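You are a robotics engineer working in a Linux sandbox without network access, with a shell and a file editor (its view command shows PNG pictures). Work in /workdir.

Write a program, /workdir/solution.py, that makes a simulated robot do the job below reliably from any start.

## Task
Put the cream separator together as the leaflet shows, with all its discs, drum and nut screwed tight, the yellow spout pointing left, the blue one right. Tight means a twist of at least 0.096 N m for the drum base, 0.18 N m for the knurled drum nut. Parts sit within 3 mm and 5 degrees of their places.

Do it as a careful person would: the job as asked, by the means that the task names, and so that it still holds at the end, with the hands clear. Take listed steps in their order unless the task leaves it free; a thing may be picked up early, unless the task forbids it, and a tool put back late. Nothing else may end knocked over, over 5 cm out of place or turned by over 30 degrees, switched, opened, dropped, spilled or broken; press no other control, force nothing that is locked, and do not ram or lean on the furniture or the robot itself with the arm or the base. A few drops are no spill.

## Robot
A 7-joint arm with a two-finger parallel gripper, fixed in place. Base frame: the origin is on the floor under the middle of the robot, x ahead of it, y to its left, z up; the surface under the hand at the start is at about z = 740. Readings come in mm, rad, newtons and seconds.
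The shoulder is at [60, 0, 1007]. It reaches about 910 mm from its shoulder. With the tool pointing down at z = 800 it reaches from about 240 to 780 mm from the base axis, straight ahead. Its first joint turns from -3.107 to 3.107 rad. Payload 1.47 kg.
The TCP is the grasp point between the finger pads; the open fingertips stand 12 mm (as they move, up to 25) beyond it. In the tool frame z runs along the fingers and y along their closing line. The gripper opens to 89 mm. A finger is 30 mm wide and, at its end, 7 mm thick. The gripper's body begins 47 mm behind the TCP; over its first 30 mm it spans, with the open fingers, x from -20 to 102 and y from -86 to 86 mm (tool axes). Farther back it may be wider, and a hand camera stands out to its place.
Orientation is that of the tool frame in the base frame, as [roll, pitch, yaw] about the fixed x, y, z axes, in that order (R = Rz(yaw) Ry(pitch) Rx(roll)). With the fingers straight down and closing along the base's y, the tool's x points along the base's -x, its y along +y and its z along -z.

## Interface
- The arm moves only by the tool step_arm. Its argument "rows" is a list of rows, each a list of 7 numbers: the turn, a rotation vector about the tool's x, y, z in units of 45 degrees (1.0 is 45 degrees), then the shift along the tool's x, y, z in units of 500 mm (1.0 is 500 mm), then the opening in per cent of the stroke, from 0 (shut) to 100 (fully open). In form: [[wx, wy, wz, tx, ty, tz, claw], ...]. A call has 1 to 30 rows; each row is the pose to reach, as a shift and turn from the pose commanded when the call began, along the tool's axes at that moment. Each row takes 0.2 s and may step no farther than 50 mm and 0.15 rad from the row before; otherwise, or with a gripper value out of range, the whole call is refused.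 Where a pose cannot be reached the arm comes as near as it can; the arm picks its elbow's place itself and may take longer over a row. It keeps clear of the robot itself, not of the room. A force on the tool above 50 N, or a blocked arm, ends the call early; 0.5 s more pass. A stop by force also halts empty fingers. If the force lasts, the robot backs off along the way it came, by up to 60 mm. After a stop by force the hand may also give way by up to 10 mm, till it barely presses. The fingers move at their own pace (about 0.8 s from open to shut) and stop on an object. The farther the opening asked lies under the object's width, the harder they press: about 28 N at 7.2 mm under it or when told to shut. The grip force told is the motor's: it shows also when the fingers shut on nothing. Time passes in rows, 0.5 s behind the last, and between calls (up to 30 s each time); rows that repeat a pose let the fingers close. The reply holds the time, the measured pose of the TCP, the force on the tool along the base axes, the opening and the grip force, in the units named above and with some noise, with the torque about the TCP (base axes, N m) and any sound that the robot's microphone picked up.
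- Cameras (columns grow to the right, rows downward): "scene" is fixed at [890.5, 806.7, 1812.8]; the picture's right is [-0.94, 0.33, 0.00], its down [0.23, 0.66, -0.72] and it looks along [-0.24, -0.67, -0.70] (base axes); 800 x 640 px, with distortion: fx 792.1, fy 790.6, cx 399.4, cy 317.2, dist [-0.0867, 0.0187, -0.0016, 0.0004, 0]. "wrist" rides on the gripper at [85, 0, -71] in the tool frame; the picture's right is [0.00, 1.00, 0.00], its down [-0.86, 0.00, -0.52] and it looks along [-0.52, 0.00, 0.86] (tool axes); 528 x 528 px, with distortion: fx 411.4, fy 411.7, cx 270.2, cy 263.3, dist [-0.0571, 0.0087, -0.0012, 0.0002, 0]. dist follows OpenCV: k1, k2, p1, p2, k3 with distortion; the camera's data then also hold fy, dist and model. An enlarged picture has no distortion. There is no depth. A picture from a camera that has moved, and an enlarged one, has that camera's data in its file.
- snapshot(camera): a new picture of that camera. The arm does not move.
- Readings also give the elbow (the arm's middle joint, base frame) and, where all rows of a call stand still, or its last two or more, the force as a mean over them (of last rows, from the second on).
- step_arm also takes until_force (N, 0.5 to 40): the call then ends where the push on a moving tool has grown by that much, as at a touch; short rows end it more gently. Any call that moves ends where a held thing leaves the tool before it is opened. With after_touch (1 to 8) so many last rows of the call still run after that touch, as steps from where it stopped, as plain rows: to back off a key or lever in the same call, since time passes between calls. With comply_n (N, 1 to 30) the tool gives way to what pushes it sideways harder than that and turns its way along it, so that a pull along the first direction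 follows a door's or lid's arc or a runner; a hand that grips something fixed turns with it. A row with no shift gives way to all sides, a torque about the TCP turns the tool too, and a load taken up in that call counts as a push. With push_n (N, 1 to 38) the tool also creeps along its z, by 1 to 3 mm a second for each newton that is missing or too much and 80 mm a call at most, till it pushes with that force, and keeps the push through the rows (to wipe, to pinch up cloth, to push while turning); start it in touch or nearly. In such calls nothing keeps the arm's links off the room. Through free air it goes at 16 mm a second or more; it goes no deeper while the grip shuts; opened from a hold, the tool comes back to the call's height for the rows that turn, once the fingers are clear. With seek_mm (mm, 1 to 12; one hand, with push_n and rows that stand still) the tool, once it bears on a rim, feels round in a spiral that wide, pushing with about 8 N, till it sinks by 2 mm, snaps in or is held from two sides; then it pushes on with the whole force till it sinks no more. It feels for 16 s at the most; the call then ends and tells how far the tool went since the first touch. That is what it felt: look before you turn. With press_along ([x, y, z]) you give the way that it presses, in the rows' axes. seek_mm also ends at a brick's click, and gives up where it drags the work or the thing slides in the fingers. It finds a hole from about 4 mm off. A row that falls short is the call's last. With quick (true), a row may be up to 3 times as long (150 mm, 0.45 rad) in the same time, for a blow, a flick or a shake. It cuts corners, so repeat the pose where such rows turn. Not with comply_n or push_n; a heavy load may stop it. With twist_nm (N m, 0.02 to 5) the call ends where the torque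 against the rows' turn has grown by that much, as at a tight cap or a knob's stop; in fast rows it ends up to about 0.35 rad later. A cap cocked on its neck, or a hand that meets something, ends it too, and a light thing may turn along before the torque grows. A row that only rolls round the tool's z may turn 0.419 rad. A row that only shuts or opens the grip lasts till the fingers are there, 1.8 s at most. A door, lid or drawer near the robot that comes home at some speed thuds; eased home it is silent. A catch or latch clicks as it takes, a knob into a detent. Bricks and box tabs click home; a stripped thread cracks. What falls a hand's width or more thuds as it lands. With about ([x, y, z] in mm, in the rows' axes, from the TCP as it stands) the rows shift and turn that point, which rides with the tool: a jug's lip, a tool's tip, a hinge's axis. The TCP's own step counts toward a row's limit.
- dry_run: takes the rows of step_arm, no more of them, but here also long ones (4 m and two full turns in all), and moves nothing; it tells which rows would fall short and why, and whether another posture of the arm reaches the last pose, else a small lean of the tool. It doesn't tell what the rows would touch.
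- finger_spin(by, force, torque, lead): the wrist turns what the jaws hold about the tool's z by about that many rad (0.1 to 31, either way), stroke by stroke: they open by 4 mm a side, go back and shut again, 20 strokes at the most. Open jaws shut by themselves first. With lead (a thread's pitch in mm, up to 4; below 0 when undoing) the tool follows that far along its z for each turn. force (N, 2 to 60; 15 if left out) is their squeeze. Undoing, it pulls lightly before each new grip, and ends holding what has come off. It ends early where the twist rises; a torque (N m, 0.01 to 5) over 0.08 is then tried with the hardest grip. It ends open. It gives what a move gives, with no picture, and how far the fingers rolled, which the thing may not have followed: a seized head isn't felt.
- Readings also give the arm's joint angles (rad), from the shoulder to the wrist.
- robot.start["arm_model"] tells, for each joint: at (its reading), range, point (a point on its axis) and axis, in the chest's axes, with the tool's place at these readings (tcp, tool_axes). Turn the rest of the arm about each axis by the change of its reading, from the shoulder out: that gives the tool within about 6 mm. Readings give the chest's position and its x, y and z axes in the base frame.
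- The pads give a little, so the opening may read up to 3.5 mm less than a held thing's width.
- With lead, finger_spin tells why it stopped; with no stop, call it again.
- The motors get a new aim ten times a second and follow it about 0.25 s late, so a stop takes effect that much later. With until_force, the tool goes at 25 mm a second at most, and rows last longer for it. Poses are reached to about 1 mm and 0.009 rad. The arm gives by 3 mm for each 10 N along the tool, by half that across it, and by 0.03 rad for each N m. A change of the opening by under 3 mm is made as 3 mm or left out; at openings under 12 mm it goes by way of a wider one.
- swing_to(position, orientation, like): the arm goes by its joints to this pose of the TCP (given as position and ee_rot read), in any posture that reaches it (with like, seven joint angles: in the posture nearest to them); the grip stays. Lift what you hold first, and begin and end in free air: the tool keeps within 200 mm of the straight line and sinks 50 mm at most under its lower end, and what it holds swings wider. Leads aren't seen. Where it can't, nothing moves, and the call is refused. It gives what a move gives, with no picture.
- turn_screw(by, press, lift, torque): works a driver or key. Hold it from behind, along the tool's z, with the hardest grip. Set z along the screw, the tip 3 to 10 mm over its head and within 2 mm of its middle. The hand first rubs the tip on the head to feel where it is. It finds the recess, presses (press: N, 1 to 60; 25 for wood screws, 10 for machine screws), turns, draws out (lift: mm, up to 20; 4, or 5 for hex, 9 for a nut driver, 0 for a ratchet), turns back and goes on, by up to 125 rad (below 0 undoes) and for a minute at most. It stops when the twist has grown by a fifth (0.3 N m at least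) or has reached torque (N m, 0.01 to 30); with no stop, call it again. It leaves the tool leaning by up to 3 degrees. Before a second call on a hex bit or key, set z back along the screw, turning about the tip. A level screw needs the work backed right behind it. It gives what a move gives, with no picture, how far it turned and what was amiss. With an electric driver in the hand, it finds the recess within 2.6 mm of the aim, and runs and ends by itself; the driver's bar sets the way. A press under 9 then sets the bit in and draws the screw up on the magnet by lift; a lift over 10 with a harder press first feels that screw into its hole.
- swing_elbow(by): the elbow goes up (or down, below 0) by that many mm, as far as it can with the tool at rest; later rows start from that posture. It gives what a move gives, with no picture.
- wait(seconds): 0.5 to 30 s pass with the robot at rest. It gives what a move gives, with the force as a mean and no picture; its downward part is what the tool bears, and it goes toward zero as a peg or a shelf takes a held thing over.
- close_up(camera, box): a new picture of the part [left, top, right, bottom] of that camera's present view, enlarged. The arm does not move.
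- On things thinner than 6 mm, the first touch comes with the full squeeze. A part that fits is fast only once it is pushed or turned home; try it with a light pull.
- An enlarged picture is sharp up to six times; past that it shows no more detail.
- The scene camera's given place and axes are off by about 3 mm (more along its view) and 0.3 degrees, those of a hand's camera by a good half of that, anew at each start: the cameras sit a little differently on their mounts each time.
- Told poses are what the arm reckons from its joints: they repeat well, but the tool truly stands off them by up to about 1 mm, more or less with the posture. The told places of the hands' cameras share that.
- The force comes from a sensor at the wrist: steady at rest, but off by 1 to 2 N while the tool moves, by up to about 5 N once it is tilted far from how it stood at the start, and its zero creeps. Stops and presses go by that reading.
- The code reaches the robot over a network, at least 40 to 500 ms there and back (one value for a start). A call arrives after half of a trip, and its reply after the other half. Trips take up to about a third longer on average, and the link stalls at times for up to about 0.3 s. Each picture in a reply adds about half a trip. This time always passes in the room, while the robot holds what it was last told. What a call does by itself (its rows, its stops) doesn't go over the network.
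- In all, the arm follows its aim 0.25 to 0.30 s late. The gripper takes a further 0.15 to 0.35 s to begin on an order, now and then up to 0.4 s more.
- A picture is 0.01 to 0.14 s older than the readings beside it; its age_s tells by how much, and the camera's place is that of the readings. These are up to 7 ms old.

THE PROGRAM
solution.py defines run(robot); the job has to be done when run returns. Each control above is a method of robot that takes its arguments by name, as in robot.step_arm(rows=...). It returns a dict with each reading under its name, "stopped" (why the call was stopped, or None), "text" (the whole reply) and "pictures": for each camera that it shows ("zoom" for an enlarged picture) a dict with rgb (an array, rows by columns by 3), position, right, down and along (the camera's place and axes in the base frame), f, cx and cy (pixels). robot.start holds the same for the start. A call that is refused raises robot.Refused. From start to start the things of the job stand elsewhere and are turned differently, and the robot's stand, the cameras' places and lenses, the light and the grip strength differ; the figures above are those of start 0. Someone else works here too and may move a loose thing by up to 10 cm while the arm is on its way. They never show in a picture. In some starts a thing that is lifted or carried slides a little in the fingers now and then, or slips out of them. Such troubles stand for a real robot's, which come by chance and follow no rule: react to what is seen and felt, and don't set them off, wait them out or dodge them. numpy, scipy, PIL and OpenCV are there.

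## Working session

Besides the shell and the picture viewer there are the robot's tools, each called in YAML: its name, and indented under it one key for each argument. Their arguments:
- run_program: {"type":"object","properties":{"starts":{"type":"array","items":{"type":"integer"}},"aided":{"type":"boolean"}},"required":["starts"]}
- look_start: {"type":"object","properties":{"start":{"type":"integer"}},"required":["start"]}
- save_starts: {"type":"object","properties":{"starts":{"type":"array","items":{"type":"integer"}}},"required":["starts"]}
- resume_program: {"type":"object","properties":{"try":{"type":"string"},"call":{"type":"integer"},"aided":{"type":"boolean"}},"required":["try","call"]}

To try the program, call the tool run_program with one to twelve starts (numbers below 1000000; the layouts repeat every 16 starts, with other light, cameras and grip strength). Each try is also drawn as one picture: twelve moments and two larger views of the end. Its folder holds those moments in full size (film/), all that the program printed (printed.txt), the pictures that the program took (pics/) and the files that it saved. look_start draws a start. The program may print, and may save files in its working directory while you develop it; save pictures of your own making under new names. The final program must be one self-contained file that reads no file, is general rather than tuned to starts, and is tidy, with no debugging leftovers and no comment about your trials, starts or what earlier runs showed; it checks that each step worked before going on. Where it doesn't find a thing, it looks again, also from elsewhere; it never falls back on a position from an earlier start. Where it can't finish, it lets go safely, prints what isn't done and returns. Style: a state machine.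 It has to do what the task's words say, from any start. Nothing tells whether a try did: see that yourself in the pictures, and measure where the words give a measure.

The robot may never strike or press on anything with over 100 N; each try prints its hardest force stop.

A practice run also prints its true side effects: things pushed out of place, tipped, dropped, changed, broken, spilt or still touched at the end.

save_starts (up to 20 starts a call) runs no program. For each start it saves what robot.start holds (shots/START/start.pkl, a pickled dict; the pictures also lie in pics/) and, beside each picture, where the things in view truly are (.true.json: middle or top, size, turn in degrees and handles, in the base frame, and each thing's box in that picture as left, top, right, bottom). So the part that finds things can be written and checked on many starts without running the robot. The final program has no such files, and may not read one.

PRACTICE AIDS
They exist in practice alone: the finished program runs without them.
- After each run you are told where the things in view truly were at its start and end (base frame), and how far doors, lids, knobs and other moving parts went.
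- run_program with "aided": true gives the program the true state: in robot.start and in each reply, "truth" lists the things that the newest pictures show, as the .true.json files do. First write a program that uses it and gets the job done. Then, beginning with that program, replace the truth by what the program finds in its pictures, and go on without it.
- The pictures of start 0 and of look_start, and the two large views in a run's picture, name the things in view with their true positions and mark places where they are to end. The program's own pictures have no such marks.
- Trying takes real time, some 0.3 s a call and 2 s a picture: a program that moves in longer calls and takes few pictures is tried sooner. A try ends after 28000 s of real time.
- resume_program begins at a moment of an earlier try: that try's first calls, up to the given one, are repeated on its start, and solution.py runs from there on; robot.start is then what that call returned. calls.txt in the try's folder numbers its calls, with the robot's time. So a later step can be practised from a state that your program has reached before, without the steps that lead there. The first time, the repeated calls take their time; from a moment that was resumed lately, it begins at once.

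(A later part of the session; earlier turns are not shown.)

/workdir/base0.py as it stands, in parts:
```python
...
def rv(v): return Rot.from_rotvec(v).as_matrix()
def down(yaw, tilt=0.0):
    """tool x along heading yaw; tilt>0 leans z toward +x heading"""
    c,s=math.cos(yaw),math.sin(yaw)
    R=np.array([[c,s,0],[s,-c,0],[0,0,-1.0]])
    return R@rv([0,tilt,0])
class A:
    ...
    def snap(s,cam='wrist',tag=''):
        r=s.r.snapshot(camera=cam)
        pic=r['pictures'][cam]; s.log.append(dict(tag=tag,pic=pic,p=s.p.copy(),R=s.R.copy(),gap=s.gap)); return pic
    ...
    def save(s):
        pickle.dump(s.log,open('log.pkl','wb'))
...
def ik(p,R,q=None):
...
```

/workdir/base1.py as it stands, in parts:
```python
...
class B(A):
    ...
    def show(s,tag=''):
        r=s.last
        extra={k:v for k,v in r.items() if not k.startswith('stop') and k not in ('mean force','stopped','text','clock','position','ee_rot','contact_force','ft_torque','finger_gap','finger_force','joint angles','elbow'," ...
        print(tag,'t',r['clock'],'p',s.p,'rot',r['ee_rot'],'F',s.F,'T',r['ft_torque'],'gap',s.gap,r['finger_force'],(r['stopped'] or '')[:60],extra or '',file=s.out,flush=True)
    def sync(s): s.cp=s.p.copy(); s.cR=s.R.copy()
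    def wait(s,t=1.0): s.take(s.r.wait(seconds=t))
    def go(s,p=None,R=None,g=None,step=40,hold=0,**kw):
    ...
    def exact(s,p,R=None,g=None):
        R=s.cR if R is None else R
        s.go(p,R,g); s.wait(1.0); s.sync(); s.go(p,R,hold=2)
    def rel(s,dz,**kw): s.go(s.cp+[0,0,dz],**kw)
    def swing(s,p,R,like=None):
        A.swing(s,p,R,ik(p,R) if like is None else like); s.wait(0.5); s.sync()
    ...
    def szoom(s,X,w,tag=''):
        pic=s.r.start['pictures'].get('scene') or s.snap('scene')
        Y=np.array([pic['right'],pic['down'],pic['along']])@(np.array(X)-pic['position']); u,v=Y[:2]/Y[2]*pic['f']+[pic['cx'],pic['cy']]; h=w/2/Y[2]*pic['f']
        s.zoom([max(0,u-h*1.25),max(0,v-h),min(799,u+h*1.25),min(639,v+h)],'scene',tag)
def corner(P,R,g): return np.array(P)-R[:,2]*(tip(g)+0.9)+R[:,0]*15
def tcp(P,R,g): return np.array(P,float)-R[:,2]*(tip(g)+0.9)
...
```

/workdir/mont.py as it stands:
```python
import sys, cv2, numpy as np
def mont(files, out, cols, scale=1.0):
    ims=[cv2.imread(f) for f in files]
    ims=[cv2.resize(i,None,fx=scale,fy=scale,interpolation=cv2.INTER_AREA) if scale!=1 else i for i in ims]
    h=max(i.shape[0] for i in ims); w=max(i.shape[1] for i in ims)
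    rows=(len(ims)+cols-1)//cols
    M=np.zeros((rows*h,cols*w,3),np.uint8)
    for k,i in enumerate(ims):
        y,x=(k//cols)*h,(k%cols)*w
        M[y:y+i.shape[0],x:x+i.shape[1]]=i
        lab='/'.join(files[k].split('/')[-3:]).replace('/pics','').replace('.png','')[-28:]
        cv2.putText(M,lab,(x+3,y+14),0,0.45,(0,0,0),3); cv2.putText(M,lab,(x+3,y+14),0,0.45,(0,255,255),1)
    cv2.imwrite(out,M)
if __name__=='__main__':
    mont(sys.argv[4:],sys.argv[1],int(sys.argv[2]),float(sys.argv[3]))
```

View /workdir/v/a.png

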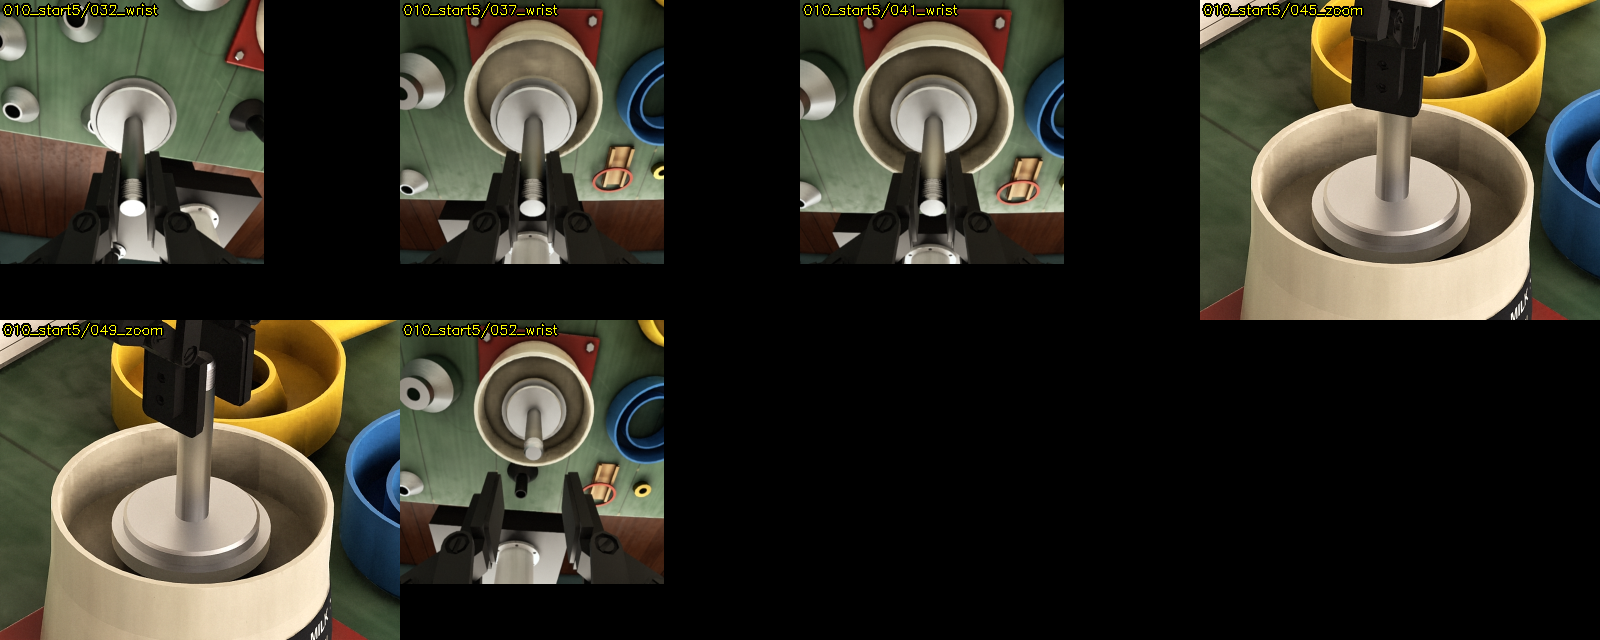

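```bash
cd /workdir && tail -5 runs/010_start5/calls.txt && python3 -c "
import pickle
L=pickle.load(open('runs/005_start5/log.pkl','rb'))
print([(i,l['tag']) for i,l in enumerate(L)])
import cv2
for i,l in enumerate(L):
    if 'ring' in l['tag']: cv2.imwrite('v/r%d.png'%i,l['pic']['rgb'][:,:,::-1])
"; ls v/r*.png; python3 -c "
import json
for t in json.load(open('shots/5/pics/000_scene.true.json'))['things'] if isinstance(json.load(open('shots/5/pics/000_scene.true.json')),dict) else json.load(open('shots/5/pics/000_scene.true.json')): print(t)
" | cut -c1-260
```

```text
37 128.9 s snapshot
38 129.1 s close_up
39 130.3 s step_arm
40 131.3 s step_arm
41 131.4 s snapshot
[(0, 'housing'), (1, 'housing'), (2, 'housing'), (3, 'housing'), (4, 'base'), (5, 'base'), (6, 'base'), (7, 'base'), (8, 'cone'), (9, 'cone'), (10, 'cone'), (11, 'cone'), (12, 'disc'), (13, 'disc'), (14, 'disc'), (15, 'disc'), (16, 'brass'), (17, 'brass'), (18, 'brass'), (19, 'brass'), (20, 'cover'), (21, 'cover'), (22, 'cover'), (23, 'cover'), (24, 'nut'), (25, 'nut'), (26, 'nut'), (27, 'nut'), (28, 'ring'), (29, 'ring'), (30, 'ring'), (31, 'ring'), (32, 'blue'), (33, 'blue'), (34, 'blue'), (35, 'blue'), (36, 'yellow'), (37, 'yellow'), (38, 'yellow'), (39, 'yellow'), (40, 'chamber'), (41, 'chamber'), (42, 'chamber'), (43, 'chamber'), (44, 'float'), (45, 'float'), (46, 'float'), (47, 'float'), (48, 'bowl'), (49, 'bowl'), (50, 'bowl'), (51, 'plug'), (52, 'plug'), (53, 'plug'), (54, 'plug')]
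v/r28.png
v/r29.png
v/r30.png
v/r31.png
{'name': 'rubber ring', 'centre': [298.0, -161.0, 748.0], 'size': [76.0, 76.0, 4.0], 'yaw': -104.0, 'tilt': 9, 'foot_top_z': [739.0, 756.0], 'box': [556, 293, 598, 327]}
{'name': 'disc cone', 'centre': [339.0, -1.0, 773.0], 'size': [62.0, 62.0, 66.0], 'yaw': 112.0, 'tilt': 0, 'foot_top_z': [740.0, 806.0], 'box': [483, 310, 519, 356]}
{'name': 'separator disc', 'centre': [286.0, 237.0, 752.0], 'size': [62.0, 62.0, 24.0], 'yaw': -96.0, 'tilt': 0, 'foot_top_z': [740.0, 763.0], 'box': [401, 420, 443, 455]}
{'name': 'separator disc', 'centre': [286.0, 365.0, 752.0], 'size': [62.0, 62.0, 24.0], 'yaw': 80.0, 'tilt': 0, 'foot_top_z': [740.0, 763.0], 'box': [334, 469, 378, 507]}
{'name': 'separator disc', 'centre': [353.0, 508.0, 752.0], 'size': [62.0, 62.0, 24.0], 'yaw': 173.0, 'tilt': 0, 'foot_top_z': [740.0, 763.0], 'box': [219, 496, 266, 538]}
{'name': 'separator disc', 'centre': [429.0, 278.0, 752.0], 'size': [62.0, 62.0, 24.0], 'yaw': -115.0, 'tilt': 0, 'foot_top_z': [740.0, 763.0], 'box': [321, 381, 360, 413]}
{'name': 'separator disc', 'centre': [386.0, 379.0, 752.0], 'size': [62.0, 62.0, 24.0], 'yaw': -131.0, 'tilt': 0, 'foot_top_z': [740.0, 763.0], 'box': [283, 432, 326, 468]}
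{'name': 'separator disc', 'centre': [520.0, 472.0, 752.0], 'size': [62.0, 62.0, 24.0], 'yaw': -125.0, 'tilt': 0, 'foot_top_z': [740.0, 763.0], 'box': [181, 413, 224, 447]}
{'name': 'separator disc', 'centre': [542.0, 251.0, 752.0], 'size': [62.0, 62.0, 24.0], 'yaw': 123.0, 'tilt': 0, 'foot_top_z': [740.0, 763.0], 'box': [292, 336, 329, 365]}
{'name': 'brass disc', 'centre': [533.0, 361.0, 758.0], 'size': [62.0, 62.0, 36.0], 'yaw': -104.0, 'tilt': 0, 'foot_top_z': [740.0, 775.0], 'box': [240, 366, 278, 403]}
{'name': 'drum cover', 'centre': [501.0, 142.0, 778.0], 'size': [75.0, 75.0, 77.0], 'yaw': -92.0, 'tilt': 0, 'foot_top_z': [740.0, 817.0], 'box': [352, 292, 397, 350]}
{'name': 'milk spout', 'centre': [483.0, -239.0, 764.0], 'size': [213.0, 133.0, 49.0], 'yaw': -79.0, 'tilt': 0, 'foot_top_z': [740.0, 789.0], 'box': [481, 217, 552, 279]}
{'name': 'cream spout', 'centre': [650.0, -235.0, 760.0], 'size': [213.0, 133.0, 41.0], 'yaw': -89.0, 'tilt': 0, 'foot_top_z': [740.0, 781.0], 'box': [418, 191, 498, 235]}
{'name': 'float chamber', 'centre': [419.0, -453.0, 767.0], 'size': [133.0, 133.0, 54.0], 'yaw': -179.0, 'tilt': 0, 'foot_top_z': [740.0, 794.0], 'box': [579, 191, 643, 240]}
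{'name': 'float', 'centre': [298.0, -374.0, 754.0], 'size': [56.0, 56.0, 28.0], 'yaw': 174.0, 'tilt': 0, 'foot_top_z': [740.0, 768.0], 'box': [625, 250, 655, 271]}
{'name': 'separator bowl', 'centre': [746.0, 253.0, 791.0], 'size': [200.0, 200.0, 102.0], 'yaw': 65.0, 'tilt': 0, 'foot_top_z': [740.0, 842.0], 'box': [177, 218, 292, 309]}
```

```bash
cd /workdir && python3 mont.py v/a.png 4 0.75 v/r28.png v/r29.png v/r30.png v/r31.png; cat runs/010_start5/calls.txt | head -50 | tr '\n' ';'
```

```text
1 3.9 s swing_to;2 5.0 s wait;3 7.0 s step_arm;4 7.2 s snapshot;5 8.1 s step_arm;6 9.7 s wait;7 11.0 s step_arm;8 12.5 s step_arm;9 14.1 s wait;10 15.6 s step_arm;11 16.7 s wait;12 18.8 s step_arm;13 20.4 s wait;14 21.6 s step_arm;15 21.8 s snapshot;16 22.7 s step_arm;17 24.3 s wait;18 25.6 s step_arm;19 27.0 s step_arm;20 28.7 s wait;21 30.1 s step_arm;22 31.3 s wait;23 33.3 s step_arm;24 35.0 s wait;25 35.0 s snapshot;26 37.3 s step_arm;27 38.9 s wait;28 40.2 s step_arm;29 40.3 s snapshot;30 44.6 s step_arm;31 45.7 s wait;32 45.8 s snapshot;33 108.0 s finger_spin;34 108.2 s snapshot;35 108.3 s close_up;36 128.8 s finger_spin;37 128.9 s snapshot;38 129.1 s close_up;39 130.3 s step_arm;40 131.3 s step_arm;41 131.4 s snapshot;
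```

View /workdir/v/a.png

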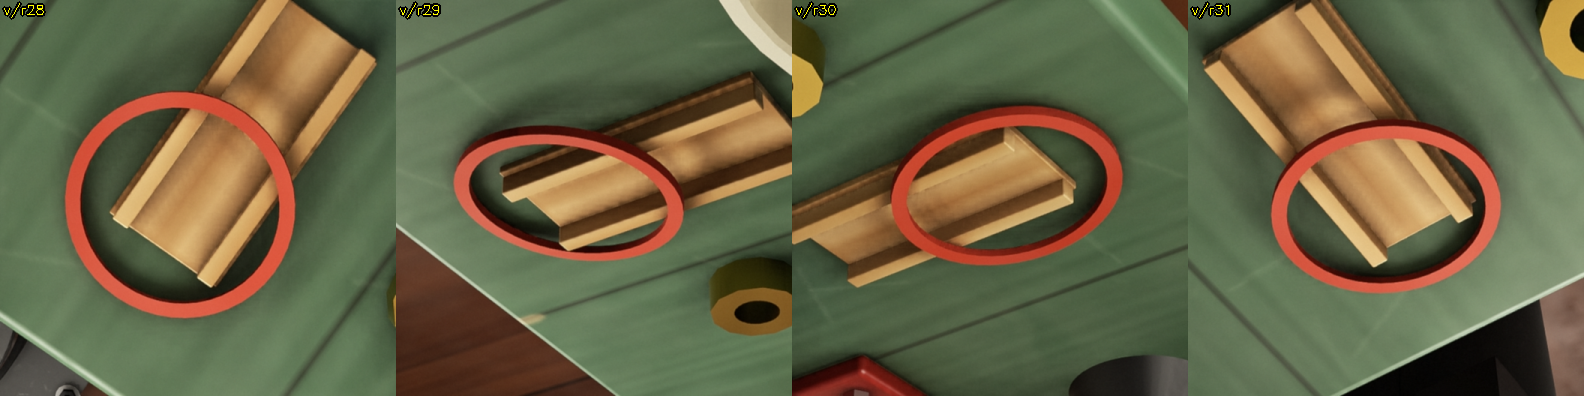

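```bash
cd /workdir && cat > e7.py <<'EOF'
def truth(a,name,cam='wrist'):
    r=a.r.snapshot(camera=cam); a.log.append(dict(tag=name,pic=r['pictures'][cam],p=a.p.copy(),R=a.R.copy(),gap=a.gap))
    T=[t for t in r['truth'] if t['name']==name]
    for t in T: print('  truth',name,t['centre'],t['tilt'],t['yaw'],t['foot_top_z'],file=a.out,flush=True)
    return T
def run(robot):
    a=B(robot)
    R=down(0); a.rel(60)
    a.go(tcp([298,-161,900],R,76),R,g=89)
    P=np.array(truth(a,'rubber ring')[0]['centre']); P[2]=743.5
    p=tcp(P,R,72)
    a.exact(p+[0,0,40]); truth(a,'rubber ring'); a.go(p,step=10); a.wait(1); a.show('at'); truth(a,'rubber ring')
    for g in (78,74,70):
        a.go(g=g,hold=2); a.show('g%d'%g); truth(a,'rubber ring')
    a.rel(30,step=10); a.wait(.5); a.show('lift'); truth(a,'rubber ring'); a.szoom(P+[0,0,30],160)
    a.rel(200); a.go(tcp(H+[0,0,230],R,70)); a.wait(1); truth(a,'rubber ring')
    a.exact(H+[0,0,170]); truth(a,'rubber ring')
    a.rel(-40,step=3,until_force=3); a.show('touch'); a.rel(2); a.wait(1); truth(a,'rubber ring'); a.szoom(H+[0,0,130],160)
    a.go(g=84,hold=3); truth(a,'rubber ring'); a.szoom(H+[0,0,130],160); a.rel(70); truth(a,'rubber ring')
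    a.save()
EOF
cat base0.py base1.py e7.py > solution.py
```

```text
(no output)
```

resume_program:
  try: "runs/010_start5"
  call: 41
  aided: true

```text
start 5: the program ran to its end; ended at 172 s after 41 calls; force stops 0; side effects: none; picture: runs/011_start5/film.png
truly, at the start (base frame, mm): rubber ring middle [298.0, -161.0, 748.0], turned -104.0 degrees; disc cone middle [339.0, -1.0, 773.0], turned 112.0 degrees; separator disc middle [286.0, 237.0, 752.0], turned -96.0 degrees; separator disc middle [286.0, 365.0, 752.0], turned 80.0 degrees; separator disc middle [353.0, 508.0, 752.0], turned 173.0 degrees; separator disc middle [429.0, 278.0, 752.0], turned -115.0 degrees; separator disc middle [386.0, 379.0, 752.0], turned -131.0 degrees; separator disc middle [520.0, 472.0, 752.0], turned -125.0 degrees; separator disc middle [542.0, 251.0, 752.0], turned 123.0 degrees; brass disc middle [533.0, 361.0, 758.0], turned -104.0 degrees; drum cover middle [501.0, 142.0, 778.0], turned -92.0 degrees; milk spout middle [483.0, -239.0, 764.0], turned -79.0 degrees; cream spout middle [650.0, -235.0, 760.0], turned -89.0 degrees; float chamber middle [419.0, -453.0, 767.0], turned -179.0 degrees; float middle [298.0, -374.0, 754.0], turned 174.0 degrees; separator bowl middle [746.0, 253.0, 791.0], turned 65.0 degrees
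truly, at the end (base frame, mm): rubber ring middle [299.0, -160.0, 748.0], turned -103.0 degrees; disc cone middle [339.0, -1.0, 773.0], turned 112.0 degrees; separator disc middle [286.0, 237.0, 752.0], turned -96.0 degrees; separator disc middle [286.0, 365.0, 752.0], turned 80.0 degrees; separator disc middle [353.0, 508.0, 752.0], turned 173.0 degrees; separator disc middle [429.0, 278.0, 752.0], turned -115.0 degrees; separator disc middle [386.0, 379.0, 752.0], turned -131.0 degrees; separator disc middle [520.0, 472.0, 752.0], turned -125.0 degrees; separator disc middle [542.0, 251.0, 752.0], turned 123.0 degrees; brass disc middle [533.0, 361.0, 758.0], turned -104.0 degrees; drum cover middle [501.0, 142.0, 778.0], turned -92.0 degrees; milk spout middle [483.0, -239.0, 764.0], turned -79.0 degrees; cream spout middle [650.0, -235.0, 760.0], turned -89.0 degrees; float chamber middle [419.0, -453.0, 767.0], turned -179.0 degrees; float middle [298.0, -374.0, 754.0], turned 174.0 degrees; separator bowl middle [746.0, 253.0, 791.0], turned 65.0 degrees
```

```bash
cd /workdir && cat runs/011_start5/out.txt | cut -c1-200; python3 mont.py v/a.png 5 0.6 runs/011_start5/pics/*.png
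```

```text
  truth rubber ring [298.0, -161.0, 748.0] 9 -104.0 [739.0, 756.0]
  truth rubber ring [298.0, -161.0, 748.0] 9 -104.0 [739.0, 756.0]
at t 142.4 p [ 298.7 -161.4  761.8] rot [-3.14, 0.0, 0.003] F [0.2 0.1 0.2] T [0.0, 0.02, -0.01] gap 89.0 0.1  
  truth rubber ring [298.0, -161.0, 748.0] 9 -104.0 [739.0, 756.0]
g78 t 144.3 p [ 298.7 -161.4  761.8] rot [-3.14, 0.0, 0.003] F [0.2 0.1 0.4] T [0.0, 0.02, -0.02] gap 78.1 0.1  
  truth rubber ring [298.0, -161.0, 748.0] 9 -104.0 [739.0, 756.0]
g74 t 145.9 p [ 298.7 -161.4  761.8] rot [-3.14, 0.0, 0.003] F [0.1 0.1 0.6] T [0.01, 0.01, -0.01] gap 75.2 2.5  
  truth rubber ring [298.0, -162.0, 748.0] 9 -104.0 [740.0, 756.0]
g70 t 147.8 p [ 298.7 -161.4  762. ] rot [-3.14, 0.0, 0.003] F [0.1 0.1 0.6] T [0.03, 0.01, -0.02] gap 75.2 15.0  
  truth rubber ring [298.0, -162.0, 748.0] 9 -104.0 [740.0, 756.0]
lift t 150.1 p [ 298.4 -161.2  786.6] rot [-3.14, 0.0, 0.003] F [ 0.3 -0.7  0. ] T [0.12, 0.04, -0.01] gap 68.8 0.1  
  truth rubber ring [299.0, -160.0, 748.0] 9 -103.0 [740.0, 755.0]
  truth rubber ring [299.0, -160.0, 748.0] 9 -103.0 [740.0, 755.0]
  truth rubber ring [299.0, -160.0, 748.0] 9 -103.0 [740.0, 755.0]
touch t 165.1 p [498.6  -9.6 885. ] rot [3.138, -0.005, 0.003] F [-0.2 -0.7  0.8] T [0.12, 0.05, 0.0] gap 68.8 0.2 stopped in row 11: the force on the tool changed by as much  
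  truth rubber ring [299.0, -160.0, 748.0] 9 -103.0 [740.0, 755.0]
  truth rubber ring [299.0, -160.0, 748.0] 9 -103.0 [740.0, 755.0]
  truth rubber ring [299.0, -160.0, 748.0] 9 -103.0 [740.0, 755.0]
```

View /workdir/v/a.png

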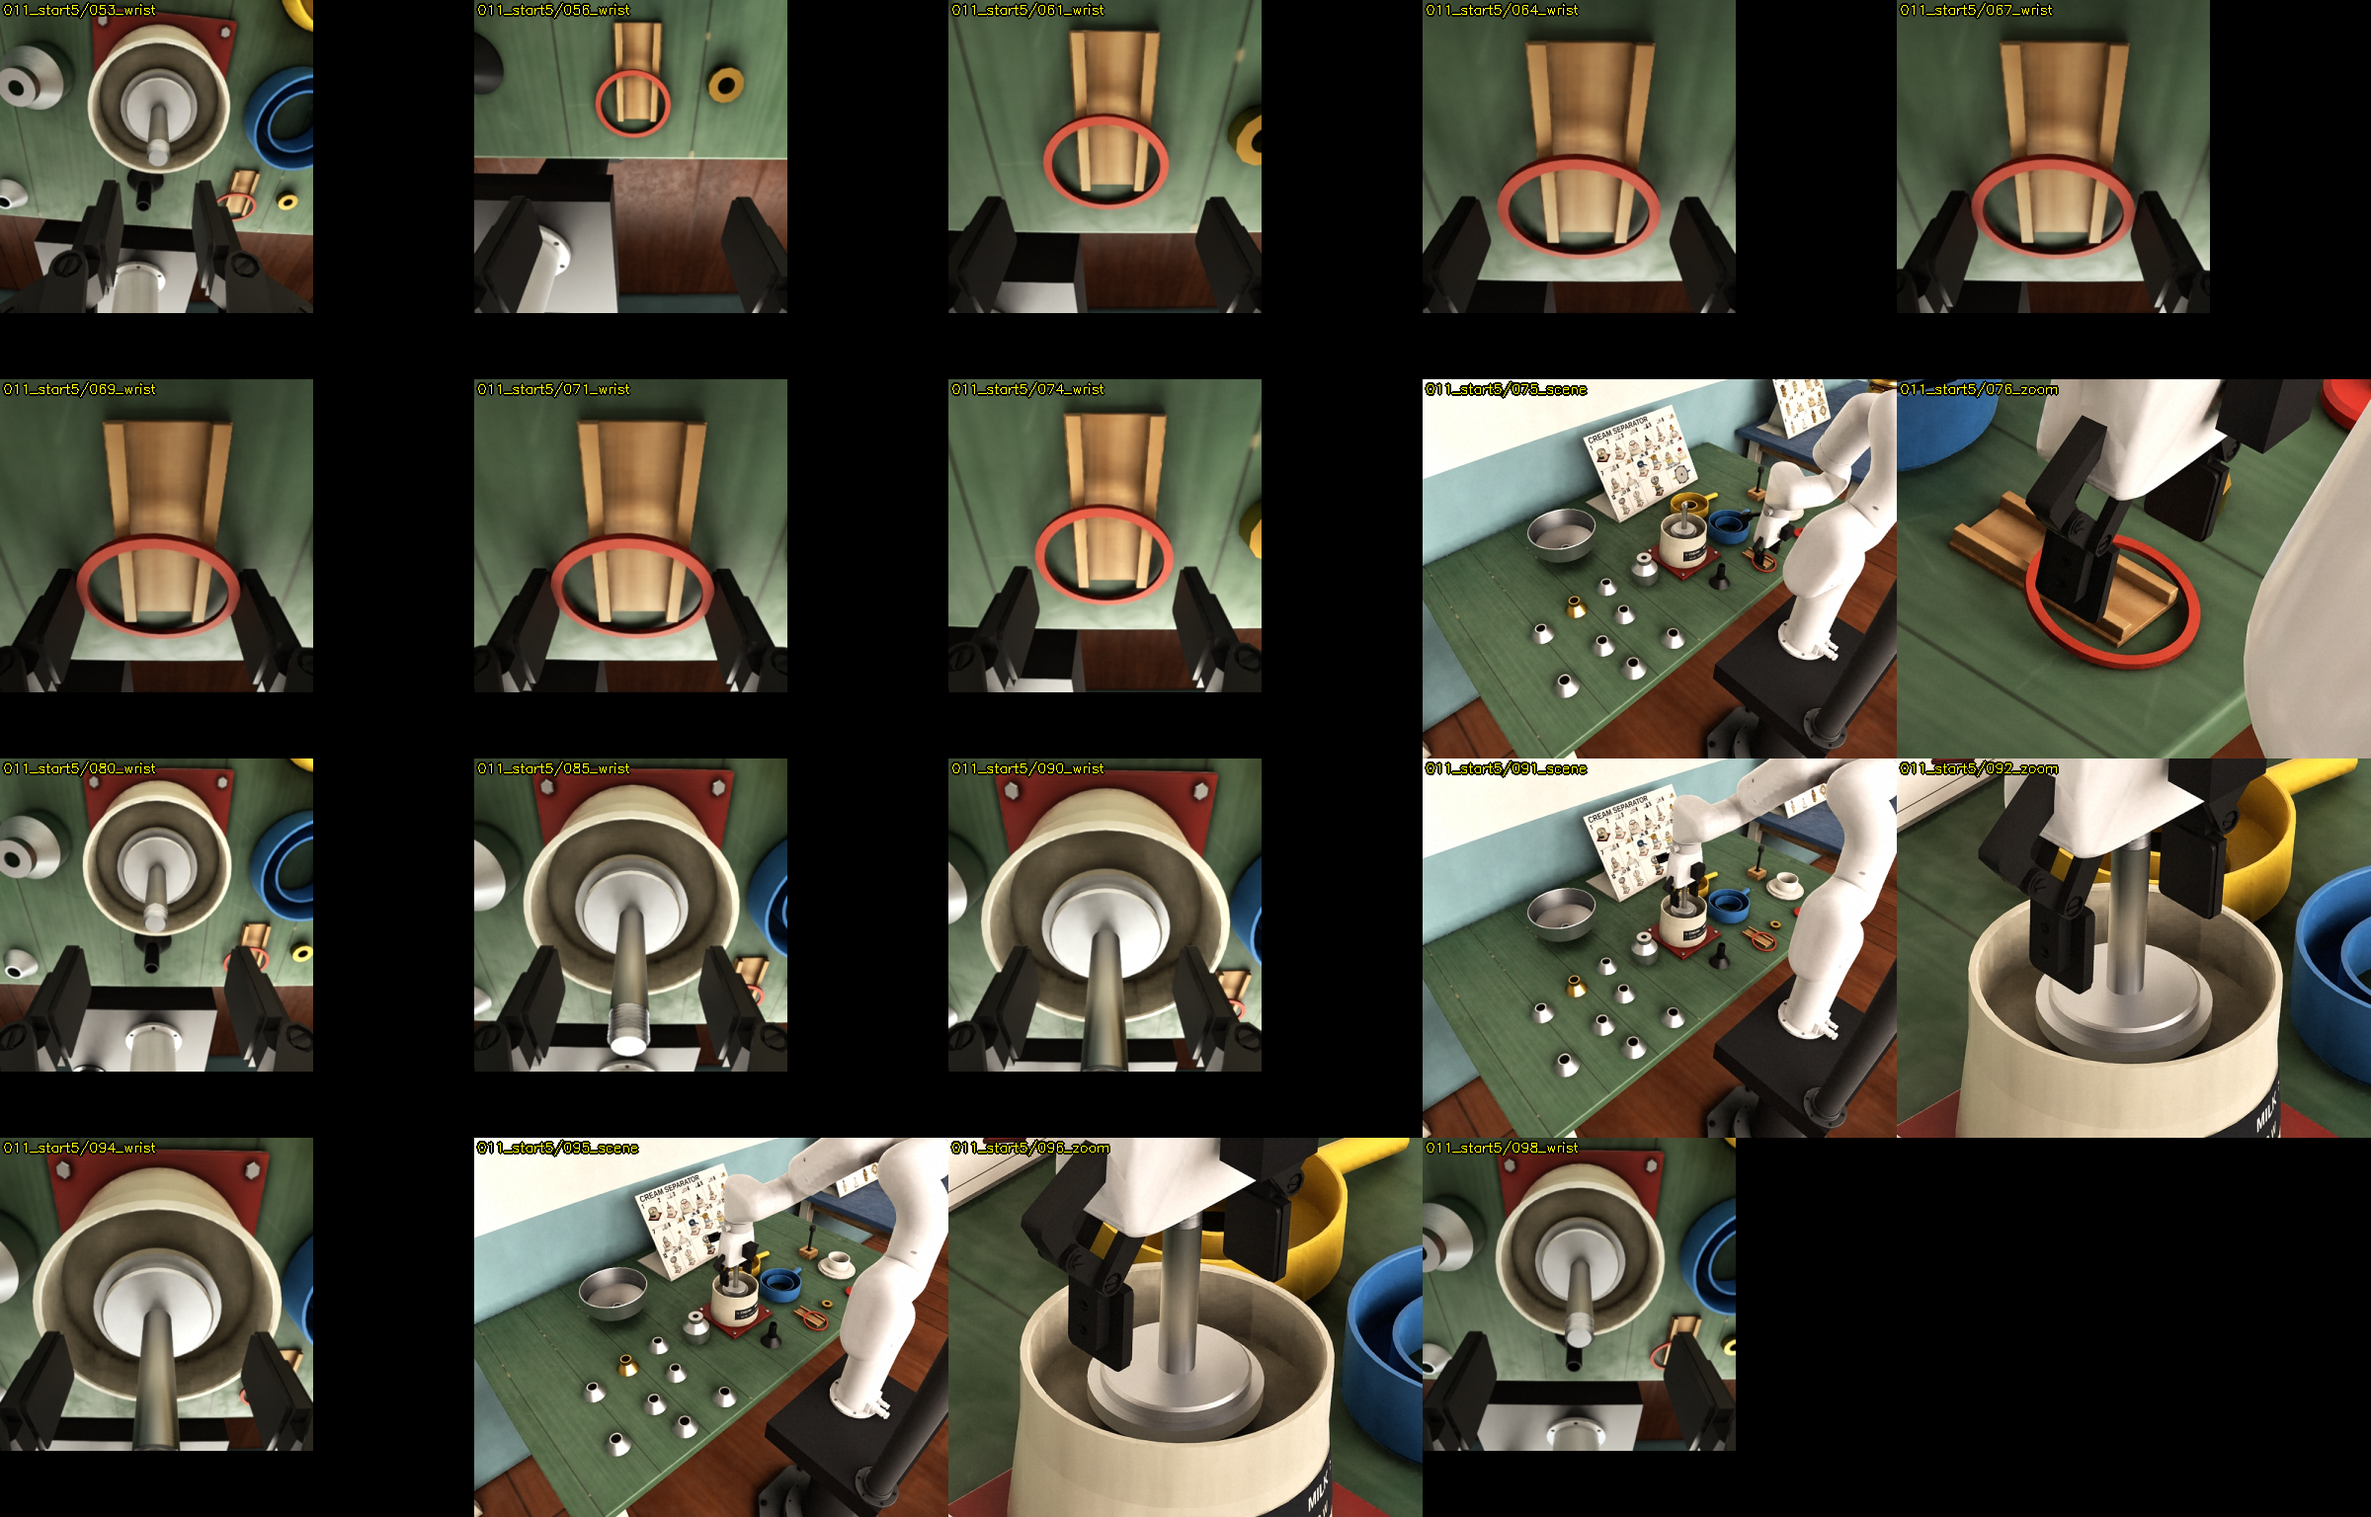

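```bash
cd /workdir && cat >> base1.py <<'EOF'
def truth(a,name,cam='wrist',show=True):
    r=a.r.snapshot(camera=cam); a.log.append(dict(tag=name,pic=r['pictures'][cam],p=a.p.copy(),R=a.R.copy(),gap=a.gap))
    T=[t for t in r['truth'] if t['name']==name]
    for t in T:
        if show: print('  truth',name,t['centre'],t['tilt'],t['yaw'],t['foot_top_z'],file=a.out,flush=True)
    return T
EOF
cat > e7.py <<'EOF'
def run(robot):
    a=B(robot)
    R=down(0); a.rel(60)
    a.go(tcp([298,-161,900],R,76),R,g=89)
    for g,z in ((70,742),(60,742),(73,742)):
        P=np.array(truth(a,'rubber ring')[0]['centre']); P[2]=z
        p=tcp(P,R,75)
        a.exact(p+[0,0,40],g=89); a.go(p,step=10); a.wait(1); a.show('at')
        a.go(g=g,hold=2); a.show('g%d'%g); truth(a,'rubber ring')
        for i in range(3):
            a.rel(4,step=2); a.show('lift'); truth(a,'rubber ring')
            if i==2: print(a.last['text'][-300:],file=a.out)
        a.sync(); a.rel(40,step=10); a.show('lift'); truth(a,'rubber ring'); a.sync()
        if a.gap>74: break
    a.rel(200); a.go(tcp(H+[0,0,230],R,70)); a.wait(1); truth(a,'rubber ring')
    a.exact(H+[0,0,170]); truth(a,'rubber ring')
    a.go(H+[0,0,147],step=5); a.wait(1); truth(a,'rubber ring'); a.szoom(H+[0,0,130],160)
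    a.go(g=84,hold=3); truth(a,'rubber ring'); a.szoom(H+[0,0,130],160); a.rel(70); truth(a,'rubber ring')
    a.save()
EOF
cat base0.py base1.py e7.py > solution.py
```

```text
(no output)
```

resume_program:
  try: "runs/010_start5"
  call: 41
  aided: true

```text
start 5: the program ran to its end; ended at 198 s after 69 calls; force stops 0; side effects: none; picture: runs/012_start5/film.png
truly, at the start (base frame, mm): rubber ring middle [298.0, -161.0, 748.0], turned -104.0 degrees; disc cone middle [339.0, -1.0, 773.0], turned 112.0 degrees; separator disc middle [286.0, 237.0, 752.0], turned -96.0 degrees; separator disc middle [286.0, 365.0, 752.0], turned 80.0 degrees; separator disc middle [353.0, 508.0, 752.0], turned 173.0 degrees; separator disc middle [429.0, 278.0, 752.0], turned -115.0 degrees; separator disc middle [386.0, 379.0, 752.0], turned -131.0 degrees; separator disc middle [520.0, 472.0, 752.0], turned -125.0 degrees; separator disc middle [542.0, 251.0, 752.0], turned 123.0 degrees; brass disc middle [533.0, 361.0, 758.0], turned -104.0 degrees; drum cover middle [501.0, 142.0, 778.0], turned -92.0 degrees; milk spout middle [483.0, -239.0, 764.0], turned -79.0 degrees; cream spout middle [650.0, -235.0, 760.0], turned -89.0 degrees; float chamber middle [419.0, -453.0, 767.0], turned -179.0 degrees; float middle [298.0, -374.0, 754.0], turned 174.0 degrees; separator bowl middle [746.0, 253.0, 791.0], turned 65.0 degrees
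truly, at the end (base frame, mm): rubber ring middle [298.0, -152.0, 749.0], turned -102.0 degrees; disc cone middle [339.0, -1.0, 773.0], turned 112.0 degrees; separator disc middle [286.0, 237.0, 752.0], turned -96.0 degrees; separator disc middle [286.0, 365.0, 752.0], turned 80.0 degrees; separator disc middle [353.0, 508.0, 752.0], turned 173.0 degrees; separator disc middle [429.0, 278.0, 752.0], turned -115.0 degrees; separator disc middle [386.0, 379.0, 752.0], turned -131.0 degrees; separator disc middle [520.0, 472.0, 752.0], turned -125.0 degrees; separator disc middle [542.0, 251.0, 752.0], turned 123.0 degrees; brass disc middle [533.0, 361.0, 758.0], turned -104.0 degrees; drum cover middle [501.0, 142.0, 778.0], turned -92.0 degrees; milk spout middle [483.0, -239.0, 764.0], turned -79.0 degrees; cream spout middle [650.0, -235.0, 760.0], turned -89.0 degrees; float chamber middle [419.0, -453.0, 767.0], turned -179.0 degrees; float middle [298.0, -374.0, 754.0], turned 174.0 degrees; separator bowl middle [746.0, 253.0, 791.0], turned 65.0 degrees
```

```bash
cd /workdir && cat runs/012_start5/out.txt | cut -c1-200; python3 mont.py v/a.png 2 0.6 runs/012_start5/pics/*zoom.png
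```

```text
  truth rubber ring [298.0, -161.0, 748.0] 9 -104.0 [739.0, 756.0]
at t 142.4 p [ 299.4 -160.8  759.4] rot [3.136, 0.003, 0.004] F [0.3 0.2 0.4] T [-0.02, 0.05, -0.02] gap 89.0 0.1  
g70 t 144.7 p [ 299.4 -160.7  759.5] rot [3.136, 0.003, 0.004] F [0.3 0.2 0.6] T [-0.01, 0.03, -0.02] gap 75.2 13.6  
  truth rubber ring [298.0, -161.0, 748.0] 9 -104.0 [740.0, 755.0]
lift t 145.9 p [ 299.  -161.   763.1] rot [3.136, 0.003, 0.004] F [ 0.1 -0.6  0.2] T [0.11, 0.02, 0.0] gap 75.2 13.6  
  truth rubber ring [297.0, -161.0, 751.0] 9 -104.0 [744.0, 759.0]
lift t 147.2 p [ 298.9 -160.9  766.9] rot [3.136, 0.002, 0.004] F [ 0.3 -0.2 -0.4] T [0.06, 0.03, -0.02] gap 72.0 6.2 stopped in row 2: the held thing left the tool; the commande 
  truth rubber ring [297.0, -161.0, 752.0] 9 -104.0 [744.0, 760.0]
lift t 148.7 p [ 298.8 -161.   771.4] rot [3.136, 0.002, 0.004] F [ 0.1 -0.3 -0.2] T [0.07, 0.02, -0.02] gap 69.4 0.0 stopped in row 2: the held thing left the tool; the commande 
  truth rubber ring [298.0, -160.0, 748.0] 9 -103.0 [740.0, 755.0]
, -0.19, 0.4, -0.461]
elbow: [56.1, -22.1, 1304.0]
joints allow a turn about the tool's z of: [3.665, -3.316]
chest position: [0.1, -0.0, 1007.1]
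chest axes: [[1.0, 0.0, 0.0], [0.0, 1.0, 0.0], [0.0, 0.0, 1.0]]
stopped in row 2: the held thing left the tool; the commanded pose is now the measured one
lift t 150.4 p [ 299.2 -161.6  811.7] rot [3.135, 0.002, 0.004] F [ 0.1 -0.3 -0.1] T [0.06, 0.02, -0.02] gap 69.4 0.1  
  truth rubber ring [298.0, -160.0, 748.0] 9 -103.0 [740.0, 755.0]
  truth rubber ring [298.0, -160.0, 748.0] 9 -103.0 [740.0, 755.0]
at t 158.3 p [ 298.5 -160.5  760. ] rot [3.136, 0.002, 0.003] F [ 0.  -0.1  0.1] T [0.03, 0.01, -0.01] gap 88.3 0.1  
g60 t 160.2 p [ 298.3 -160.5  759.1] rot [3.136, 0.002, 0.003] F [0.  0.  0.4] T [0.04, 0.0, 0.0] gap 74.9 28.1  
  truth rubber ring [298.0, -161.0, 748.0] 9 -103.0 [740.0, 756.0]
lift t 161.4 p [ 298.7 -159.8  763.3] rot [3.136, 0.004, 0.003] F [ 0.1 -0.3 -0.2] T [0.05, 0.02, -0.01] gap 73.9 27.6  
  truth rubber ring [298.0, -160.0, 752.0] 9 -103.0 [744.0, 760.0]
lift t 162.7 p [ 299.  -159.9  767.1] rot [3.136, 0.002, 0.003] F [ 0.5 -0.4 -0.6] T [0.08, 0.06, -0.01] gap 66.9 14.8  
  truth rubber ring [298.0, -160.0, 751.0] 8 -103.0 [743.0, 760.0]
lift t 164.2 p [ 299.1 -159.9  771.8] rot [3.136, 0.002, 0.003] F [ 0.3 -0.4 -0.2] T [0.07, 0.04, -0.02] gap 59.5 0.0 stopped in row 2: the held thing left the tool; the commande 
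  truth rubber ring [298.0, -154.0, 749.0] 11 -102.0 [737.0, 762.0]
0.194, 0.401, -0.456]
elbow: [55.1, -22.1, 1303.9]
joints allow a turn about the tool's z of: [3.665, -3.316]
chest position: [0.1, -0.0, 1007.1]
chest axes: [[1.0, 0.0, 0.0], [0.0, 1.0, 0.0], [0.0, 0.0, 1.0]]
stopped in row 2: the held thing left the tool; the commanded pose is now the measured one
lift t 165.8 p [ 298.8 -160.1  812.2] rot [3.135, 0.002, 0.003] F [ 0.6 -0.6 -0.1] T [0.09, 0.09, -0.01] gap 59.5 0.0  
  truth rubber ring [297.0, -153.0, 749.0] 11 -102.0 [737.0, 761.0]
  truth rubber ring [297.0, -153.0, 749.0] 11 -102.0 [737.0, 761.0]
at t 173.6 p [ 296.6 -152.8  759. ] rot [3.136, 0.002, 0.003] F [ 0.1 -0.6  0.1] T [0.1, 0.02, -0.01] gap 88.3 0.1  
g73 t 175.2 p [ 296.5 -152.8  758.9] rot [3.136, 0.002, 0.003] F [ 0.  -0.6  0.1] T [0.1, 0.0, -0.01] gap 73.9 3.2  
  truth rubber ring [297.0, -153.0, 749.0] 11 -102.0 [737.0, 762.0]
lift t 176.5 p [ 296.4 -152.5  762.9] rot [3.136, 0.002, 0.003] F [ 0.3 -0.4 -0.4] T [0.07, 0.05, -0.01] gap 73.9 2.6  
  truth rubber ring [297.0, -153.0, 752.0] 11 -102.0 [740.0, 764.0]
lift t 177.7 p [ 296.5 -152.7  767.3] rot [3.136, 0.002, 0.003] F [ 0.4 -0.4 -0.2] T [0.07, 0.06, -0.02] gap 72.3 0.1  
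  truth rubber ring [298.0, -152.0, 749.0] 11 -102.0 [737.0, 762.0]
lift t 179.0 p [ 296.4 -152.8  771. ] rot [3.136, 0.002, 0.003] F [ 0.2 -0.2  0. ] T [0.04, 0.03, -0.03] gap 72.3 0.0  
  truth rubber ring [298.0, -152.0, 749.0] 11 -102.0 [737.0, 761.0]
3, -0.03]
finger_gap: 72.3
finger_force: 0.0
joint angles: [-0.201, -0.18, -0.422, 2.915, -0.206, 0.398, -0.431]
elbow: [50.1, -20.1, 1304.1]
joints allow a turn about the tool's z of: [3.665, -3.316]
chest position: [0.1, -0.0, 1007.1]
chest axes: [[1.0, 0.0, 0.0], [0.0, 1.0, 0.0], [0.0, 0.0, 1.0]]
lift t 180.6 p [ 296.5 -153.2  811.7] rot [3.135, 0.002, 0.003] F [ 0.4 -0.5 -0.2] T [0.1, 0.05, -0.02] gap 72.3 0.1  
  truth rubber ring [298.0, -152.0, 749.0] 11 -102.0 [737.0, 761.0]
  truth rubber ring [298.0, -152.0, 749.0] 11 -102.0 [737.0, 761.0]
  truth rubber ring [298.0, -152.0, 749.0] 11 -102.0 [737.0, 761.0]
  truth rubber ring [298.0, -152.0, 749.0] 11 -102.0 [737.0, 761.0]
  truth rubber ring [298.0, -152.0, 749.0] 11 -102.0 [737.0, 761.0]
  truth rubber ring [298.0, -152.0, 749.0] 11 -102.0 [737.0, 761.0]
```

View /workdir/v/a.png

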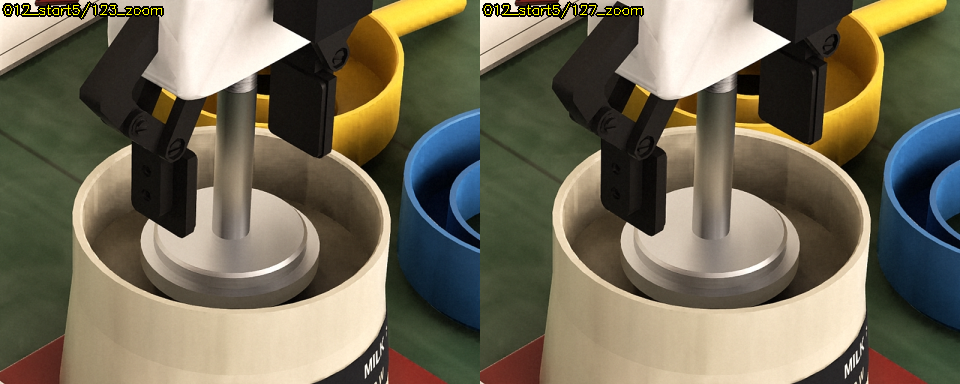

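```bash
cd /workdir && ls runs/012_start5/pics | tr '\n' ' '; python3 - <<'EOF'
import pickle,cv2,numpy as np
L=pickle.load(open('runs/012_start5/log.pkl','rb'))
print([(i,l['gap']) for i,l in enumerate(L)])
ims=[L[i]['pic']['rgb'][220:480,80:460,::-1] for i in (2,3,4,8,9,10)]
cv2.imwrite('v/a.png',np.vstack([np.hstack(ims[:3]),np.hstack(ims[3:])]))
EOF
```

```text
054_wrist.json 054_wrist.png 057_wrist.json 057_wrist.png 065_wrist.json 065_wrist.png 067_wrist.json 067_wrist.png 070_wrist.json 070_wrist.png 072_wrist.json 072_wrist.png 074_wrist.json 074_wrist.png 075_wrist.json 075_wrist.png 083_wrist.json 083_wrist.png 085_wrist.json 085_wrist.png 087_wrist.json 087_wrist.png 090_wrist.json 090_wrist.png 092_wrist.json 092_wrist.png 093_wrist.json 093_wrist.png 101_wrist.json 101_wrist.png 103_wrist.json 103_wrist.png 105_wrist.json 105_wrist.png 107_wrist.json 107_wrist.png 109_wrist.json 109_wrist.png 114_wrist.json 114_wrist.png 118_wrist.json 118_wrist.png 121_wrist.json 121_wrist.png 122_scene.json 122_scene.png 123_zoom.json 123_zoom.png 125_wrist.json 125_wrist.png 126_scene.json 126_scene.png 127_zoom.json 127_zoom.png 129_wrist.json 129_wrist.png [(0, 89.0), (1, 75.2), (2, 75.2), (3, 72.0), (4, 69.4), (5, 69.4), (6, 69.4), (7, 74.9), (8, 73.9), (9, 66.9), (10, 59.5), (11, 59.5), (12, 59.5), (13, 73.9), (14, 73.9), (15, 72.3), (16, 72.3), (17, 72.3), (18, 72.3), (19, 72.3), (20, 72.3), (21, 72.3), (22, 72.3), (23, 84.5), (24, 84.5), (25, 84.5), (26, 84.5)]
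```

View /workdir/v/a.png

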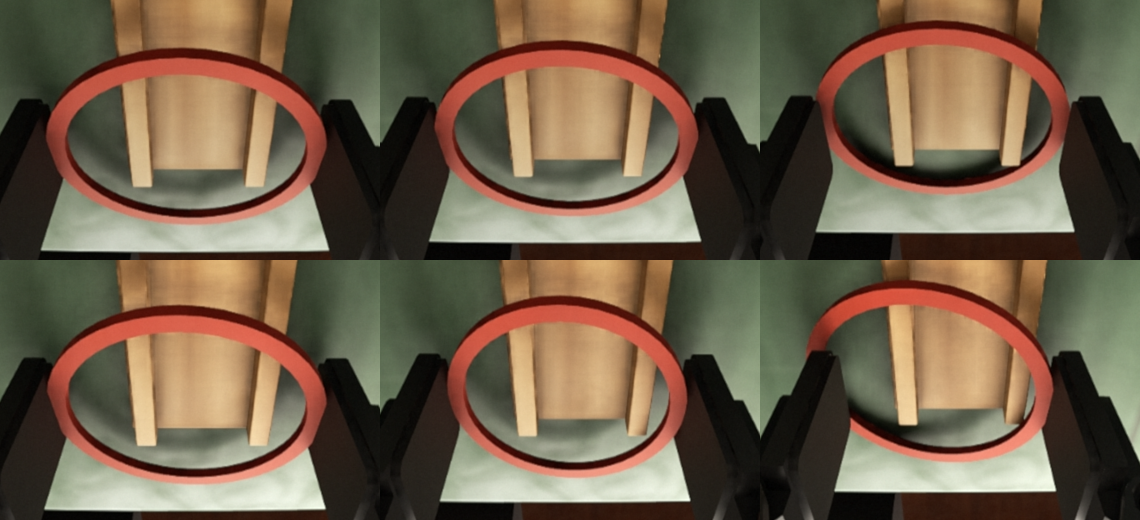

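```bash
cd /workdir
cat > e8.py <<'EOF'
def run(robot):
    a=B(robot)
    a.rel(100)
    pic=a.snap('scene'); C=np.array(pic['position'])
    P=np.array([480,100,1120.]); v=P-C; v/=np.linalg.norm(v)
    # side views for the outline: tool z across the view
    z=np.array([0,0,-1.])-v*(-v[2]); z/=np.linalg.norm(z); s=np.cross(v,z)
    for tag,x,y in (('side',s,np.cross(z,s)),('side',-s,np.cross(z,-s)),('front',-v,np.cross(z,-v))):
        R=np.c_[x,y,z]
        if ik(P,R) is None: print('no ik',tag,file=a.out); continue
        try: a.swing(P,R)
        except robot.Refused as e: print('refused',file=a.out); continue
        a.go(g=5,hold=2); a.show(tag); a.szoom(P-z*80,300,tag)
        if tag=='front': a.go(g=89,hold=2); a.szoom(P-z*80,300,tag)
    R=down(0); a.swing([400,-50,1000],R)
    Rr=rv([0,-math.radians(9),0]); R=Rr@down(math.pi/2,0.785)
    P=np.array(truth(a,'rubber ring')[0]['centre'])+Rr@[35.5,0,-3.0]
    p=corner(P,R,5)
    a.go(p+[0,0,150],R,g=20); truth(a,'rubber ring'); a.exact(p+[0,0,30]); truth(a,'rubber ring')
    a.go(p,step=5,until_force=3); a.wait(1); a.show('at'); truth(a,'rubber ring')
    a.go(g=0,hold=2); a.show('shut'); truth(a,'rubber ring')
    a.rel(15,step=5); a.wait(1); a.show('lift'); truth(a,'rubber ring')
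    a.rel(200); a.show('lift'); truth(a,'rubber ring')
    R=down(0,0.785); P=H+[0,-35.5,105.5]; p=corner(P,R,5)
    a.go(p+[0,0,130],R); a.wait(1); a.show('over'); truth(a,'rubber ring')
    a.exact(p+[0,0,20]); truth(a,'rubber ring'); a.szoom(H+[0,0,130],200)
    a.rel(-25,step=3,until_force=3); a.show('touch %.1f'%(a.p[2]-p[2])); a.wait(.5); truth(a,'rubber ring')
    a.go(g=13,hold=3); truth(a,'rubber ring'); a.szoom(H+[0,0,130],160); a.rel(70); truth(a,'rubber ring')
    a.save()
EOF
cat base0.py base1.py e8.py > solution.py
```

```text
(no output)
```

resume_program:
  try: "runs/010_start5"
  call: 41
  aided: true

```text
start 5: the program ran to its end; ended at 196 s after 57 calls; force stops 0; side effects: none; picture: runs/013_start5/film.png
truly, at the start (base frame, mm): rubber ring middle [298.0, -161.0, 748.0], turned -104.0 degrees; disc cone middle [339.0, -1.0, 773.0], turned 112.0 degrees; separator disc middle [286.0, 237.0, 752.0], turned -96.0 degrees; separator disc middle [286.0, 365.0, 752.0], turned 80.0 degrees; separator disc middle [353.0, 508.0, 752.0], turned 173.0 degrees; separator disc middle [429.0, 278.0, 752.0], turned -115.0 degrees; separator disc middle [386.0, 379.0, 752.0], turned -131.0 degrees; separator disc middle [520.0, 472.0, 752.0], turned -125.0 degrees; separator disc middle [542.0, 251.0, 752.0], turned 123.0 degrees; brass disc middle [533.0, 361.0, 758.0], turned -104.0 degrees; drum cover middle [501.0, 142.0, 778.0], turned -92.0 degrees; milk spout middle [483.0, -239.0, 764.0], turned -79.0 degrees; cream spout middle [650.0, -235.0, 760.0], turned -89.0 degrees; float chamber middle [419.0, -453.0, 767.0], turned -179.0 degrees; float middle [298.0, -374.0, 754.0], turned 174.0 degrees; separator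 bowl middle [746.0, 253.0, 791.0], turned 65.0 degrees
truly, at the end (base frame, mm): rubber ring middle [498.0, -11.0, 840.0], turned 169.0 degrees; disc cone middle [339.0, -1.0, 773.0], turned 112.0 degrees; separator disc middle [286.0, 237.0, 752.0], turned -96.0 degrees; separator disc middle [286.0, 365.0, 752.0], turned 80.0 degrees; separator disc middle [353.0, 508.0, 752.0], turned 173.0 degrees; separator disc middle [429.0, 278.0, 752.0], turned -115.0 degrees; separator disc middle [386.0, 379.0, 752.0], turned -131.0 degrees; separator disc middle [520.0, 472.0, 752.0], turned -125.0 degrees; separator disc middle [542.0, 251.0, 752.0], turned 123.0 degrees; brass disc middle [533.0, 361.0, 758.0], turned -104.0 degrees; drum cover middle [501.0, 142.0, 778.0], turned -92.0 degrees; milk spout middle [483.0, -239.0, 764.0], turned -79.0 degrees; cream spout middle [650.0, -235.0, 760.0], turned -89.0 degrees; float chamber middle [419.0, -453.0, 767.0], turned -179.0 degrees; float middle [298.0, -374.0, 754.0], turned 174.0 degrees; separator bowl middle [746.0, 253.0, 791.0], turned 65.0 degrees
```

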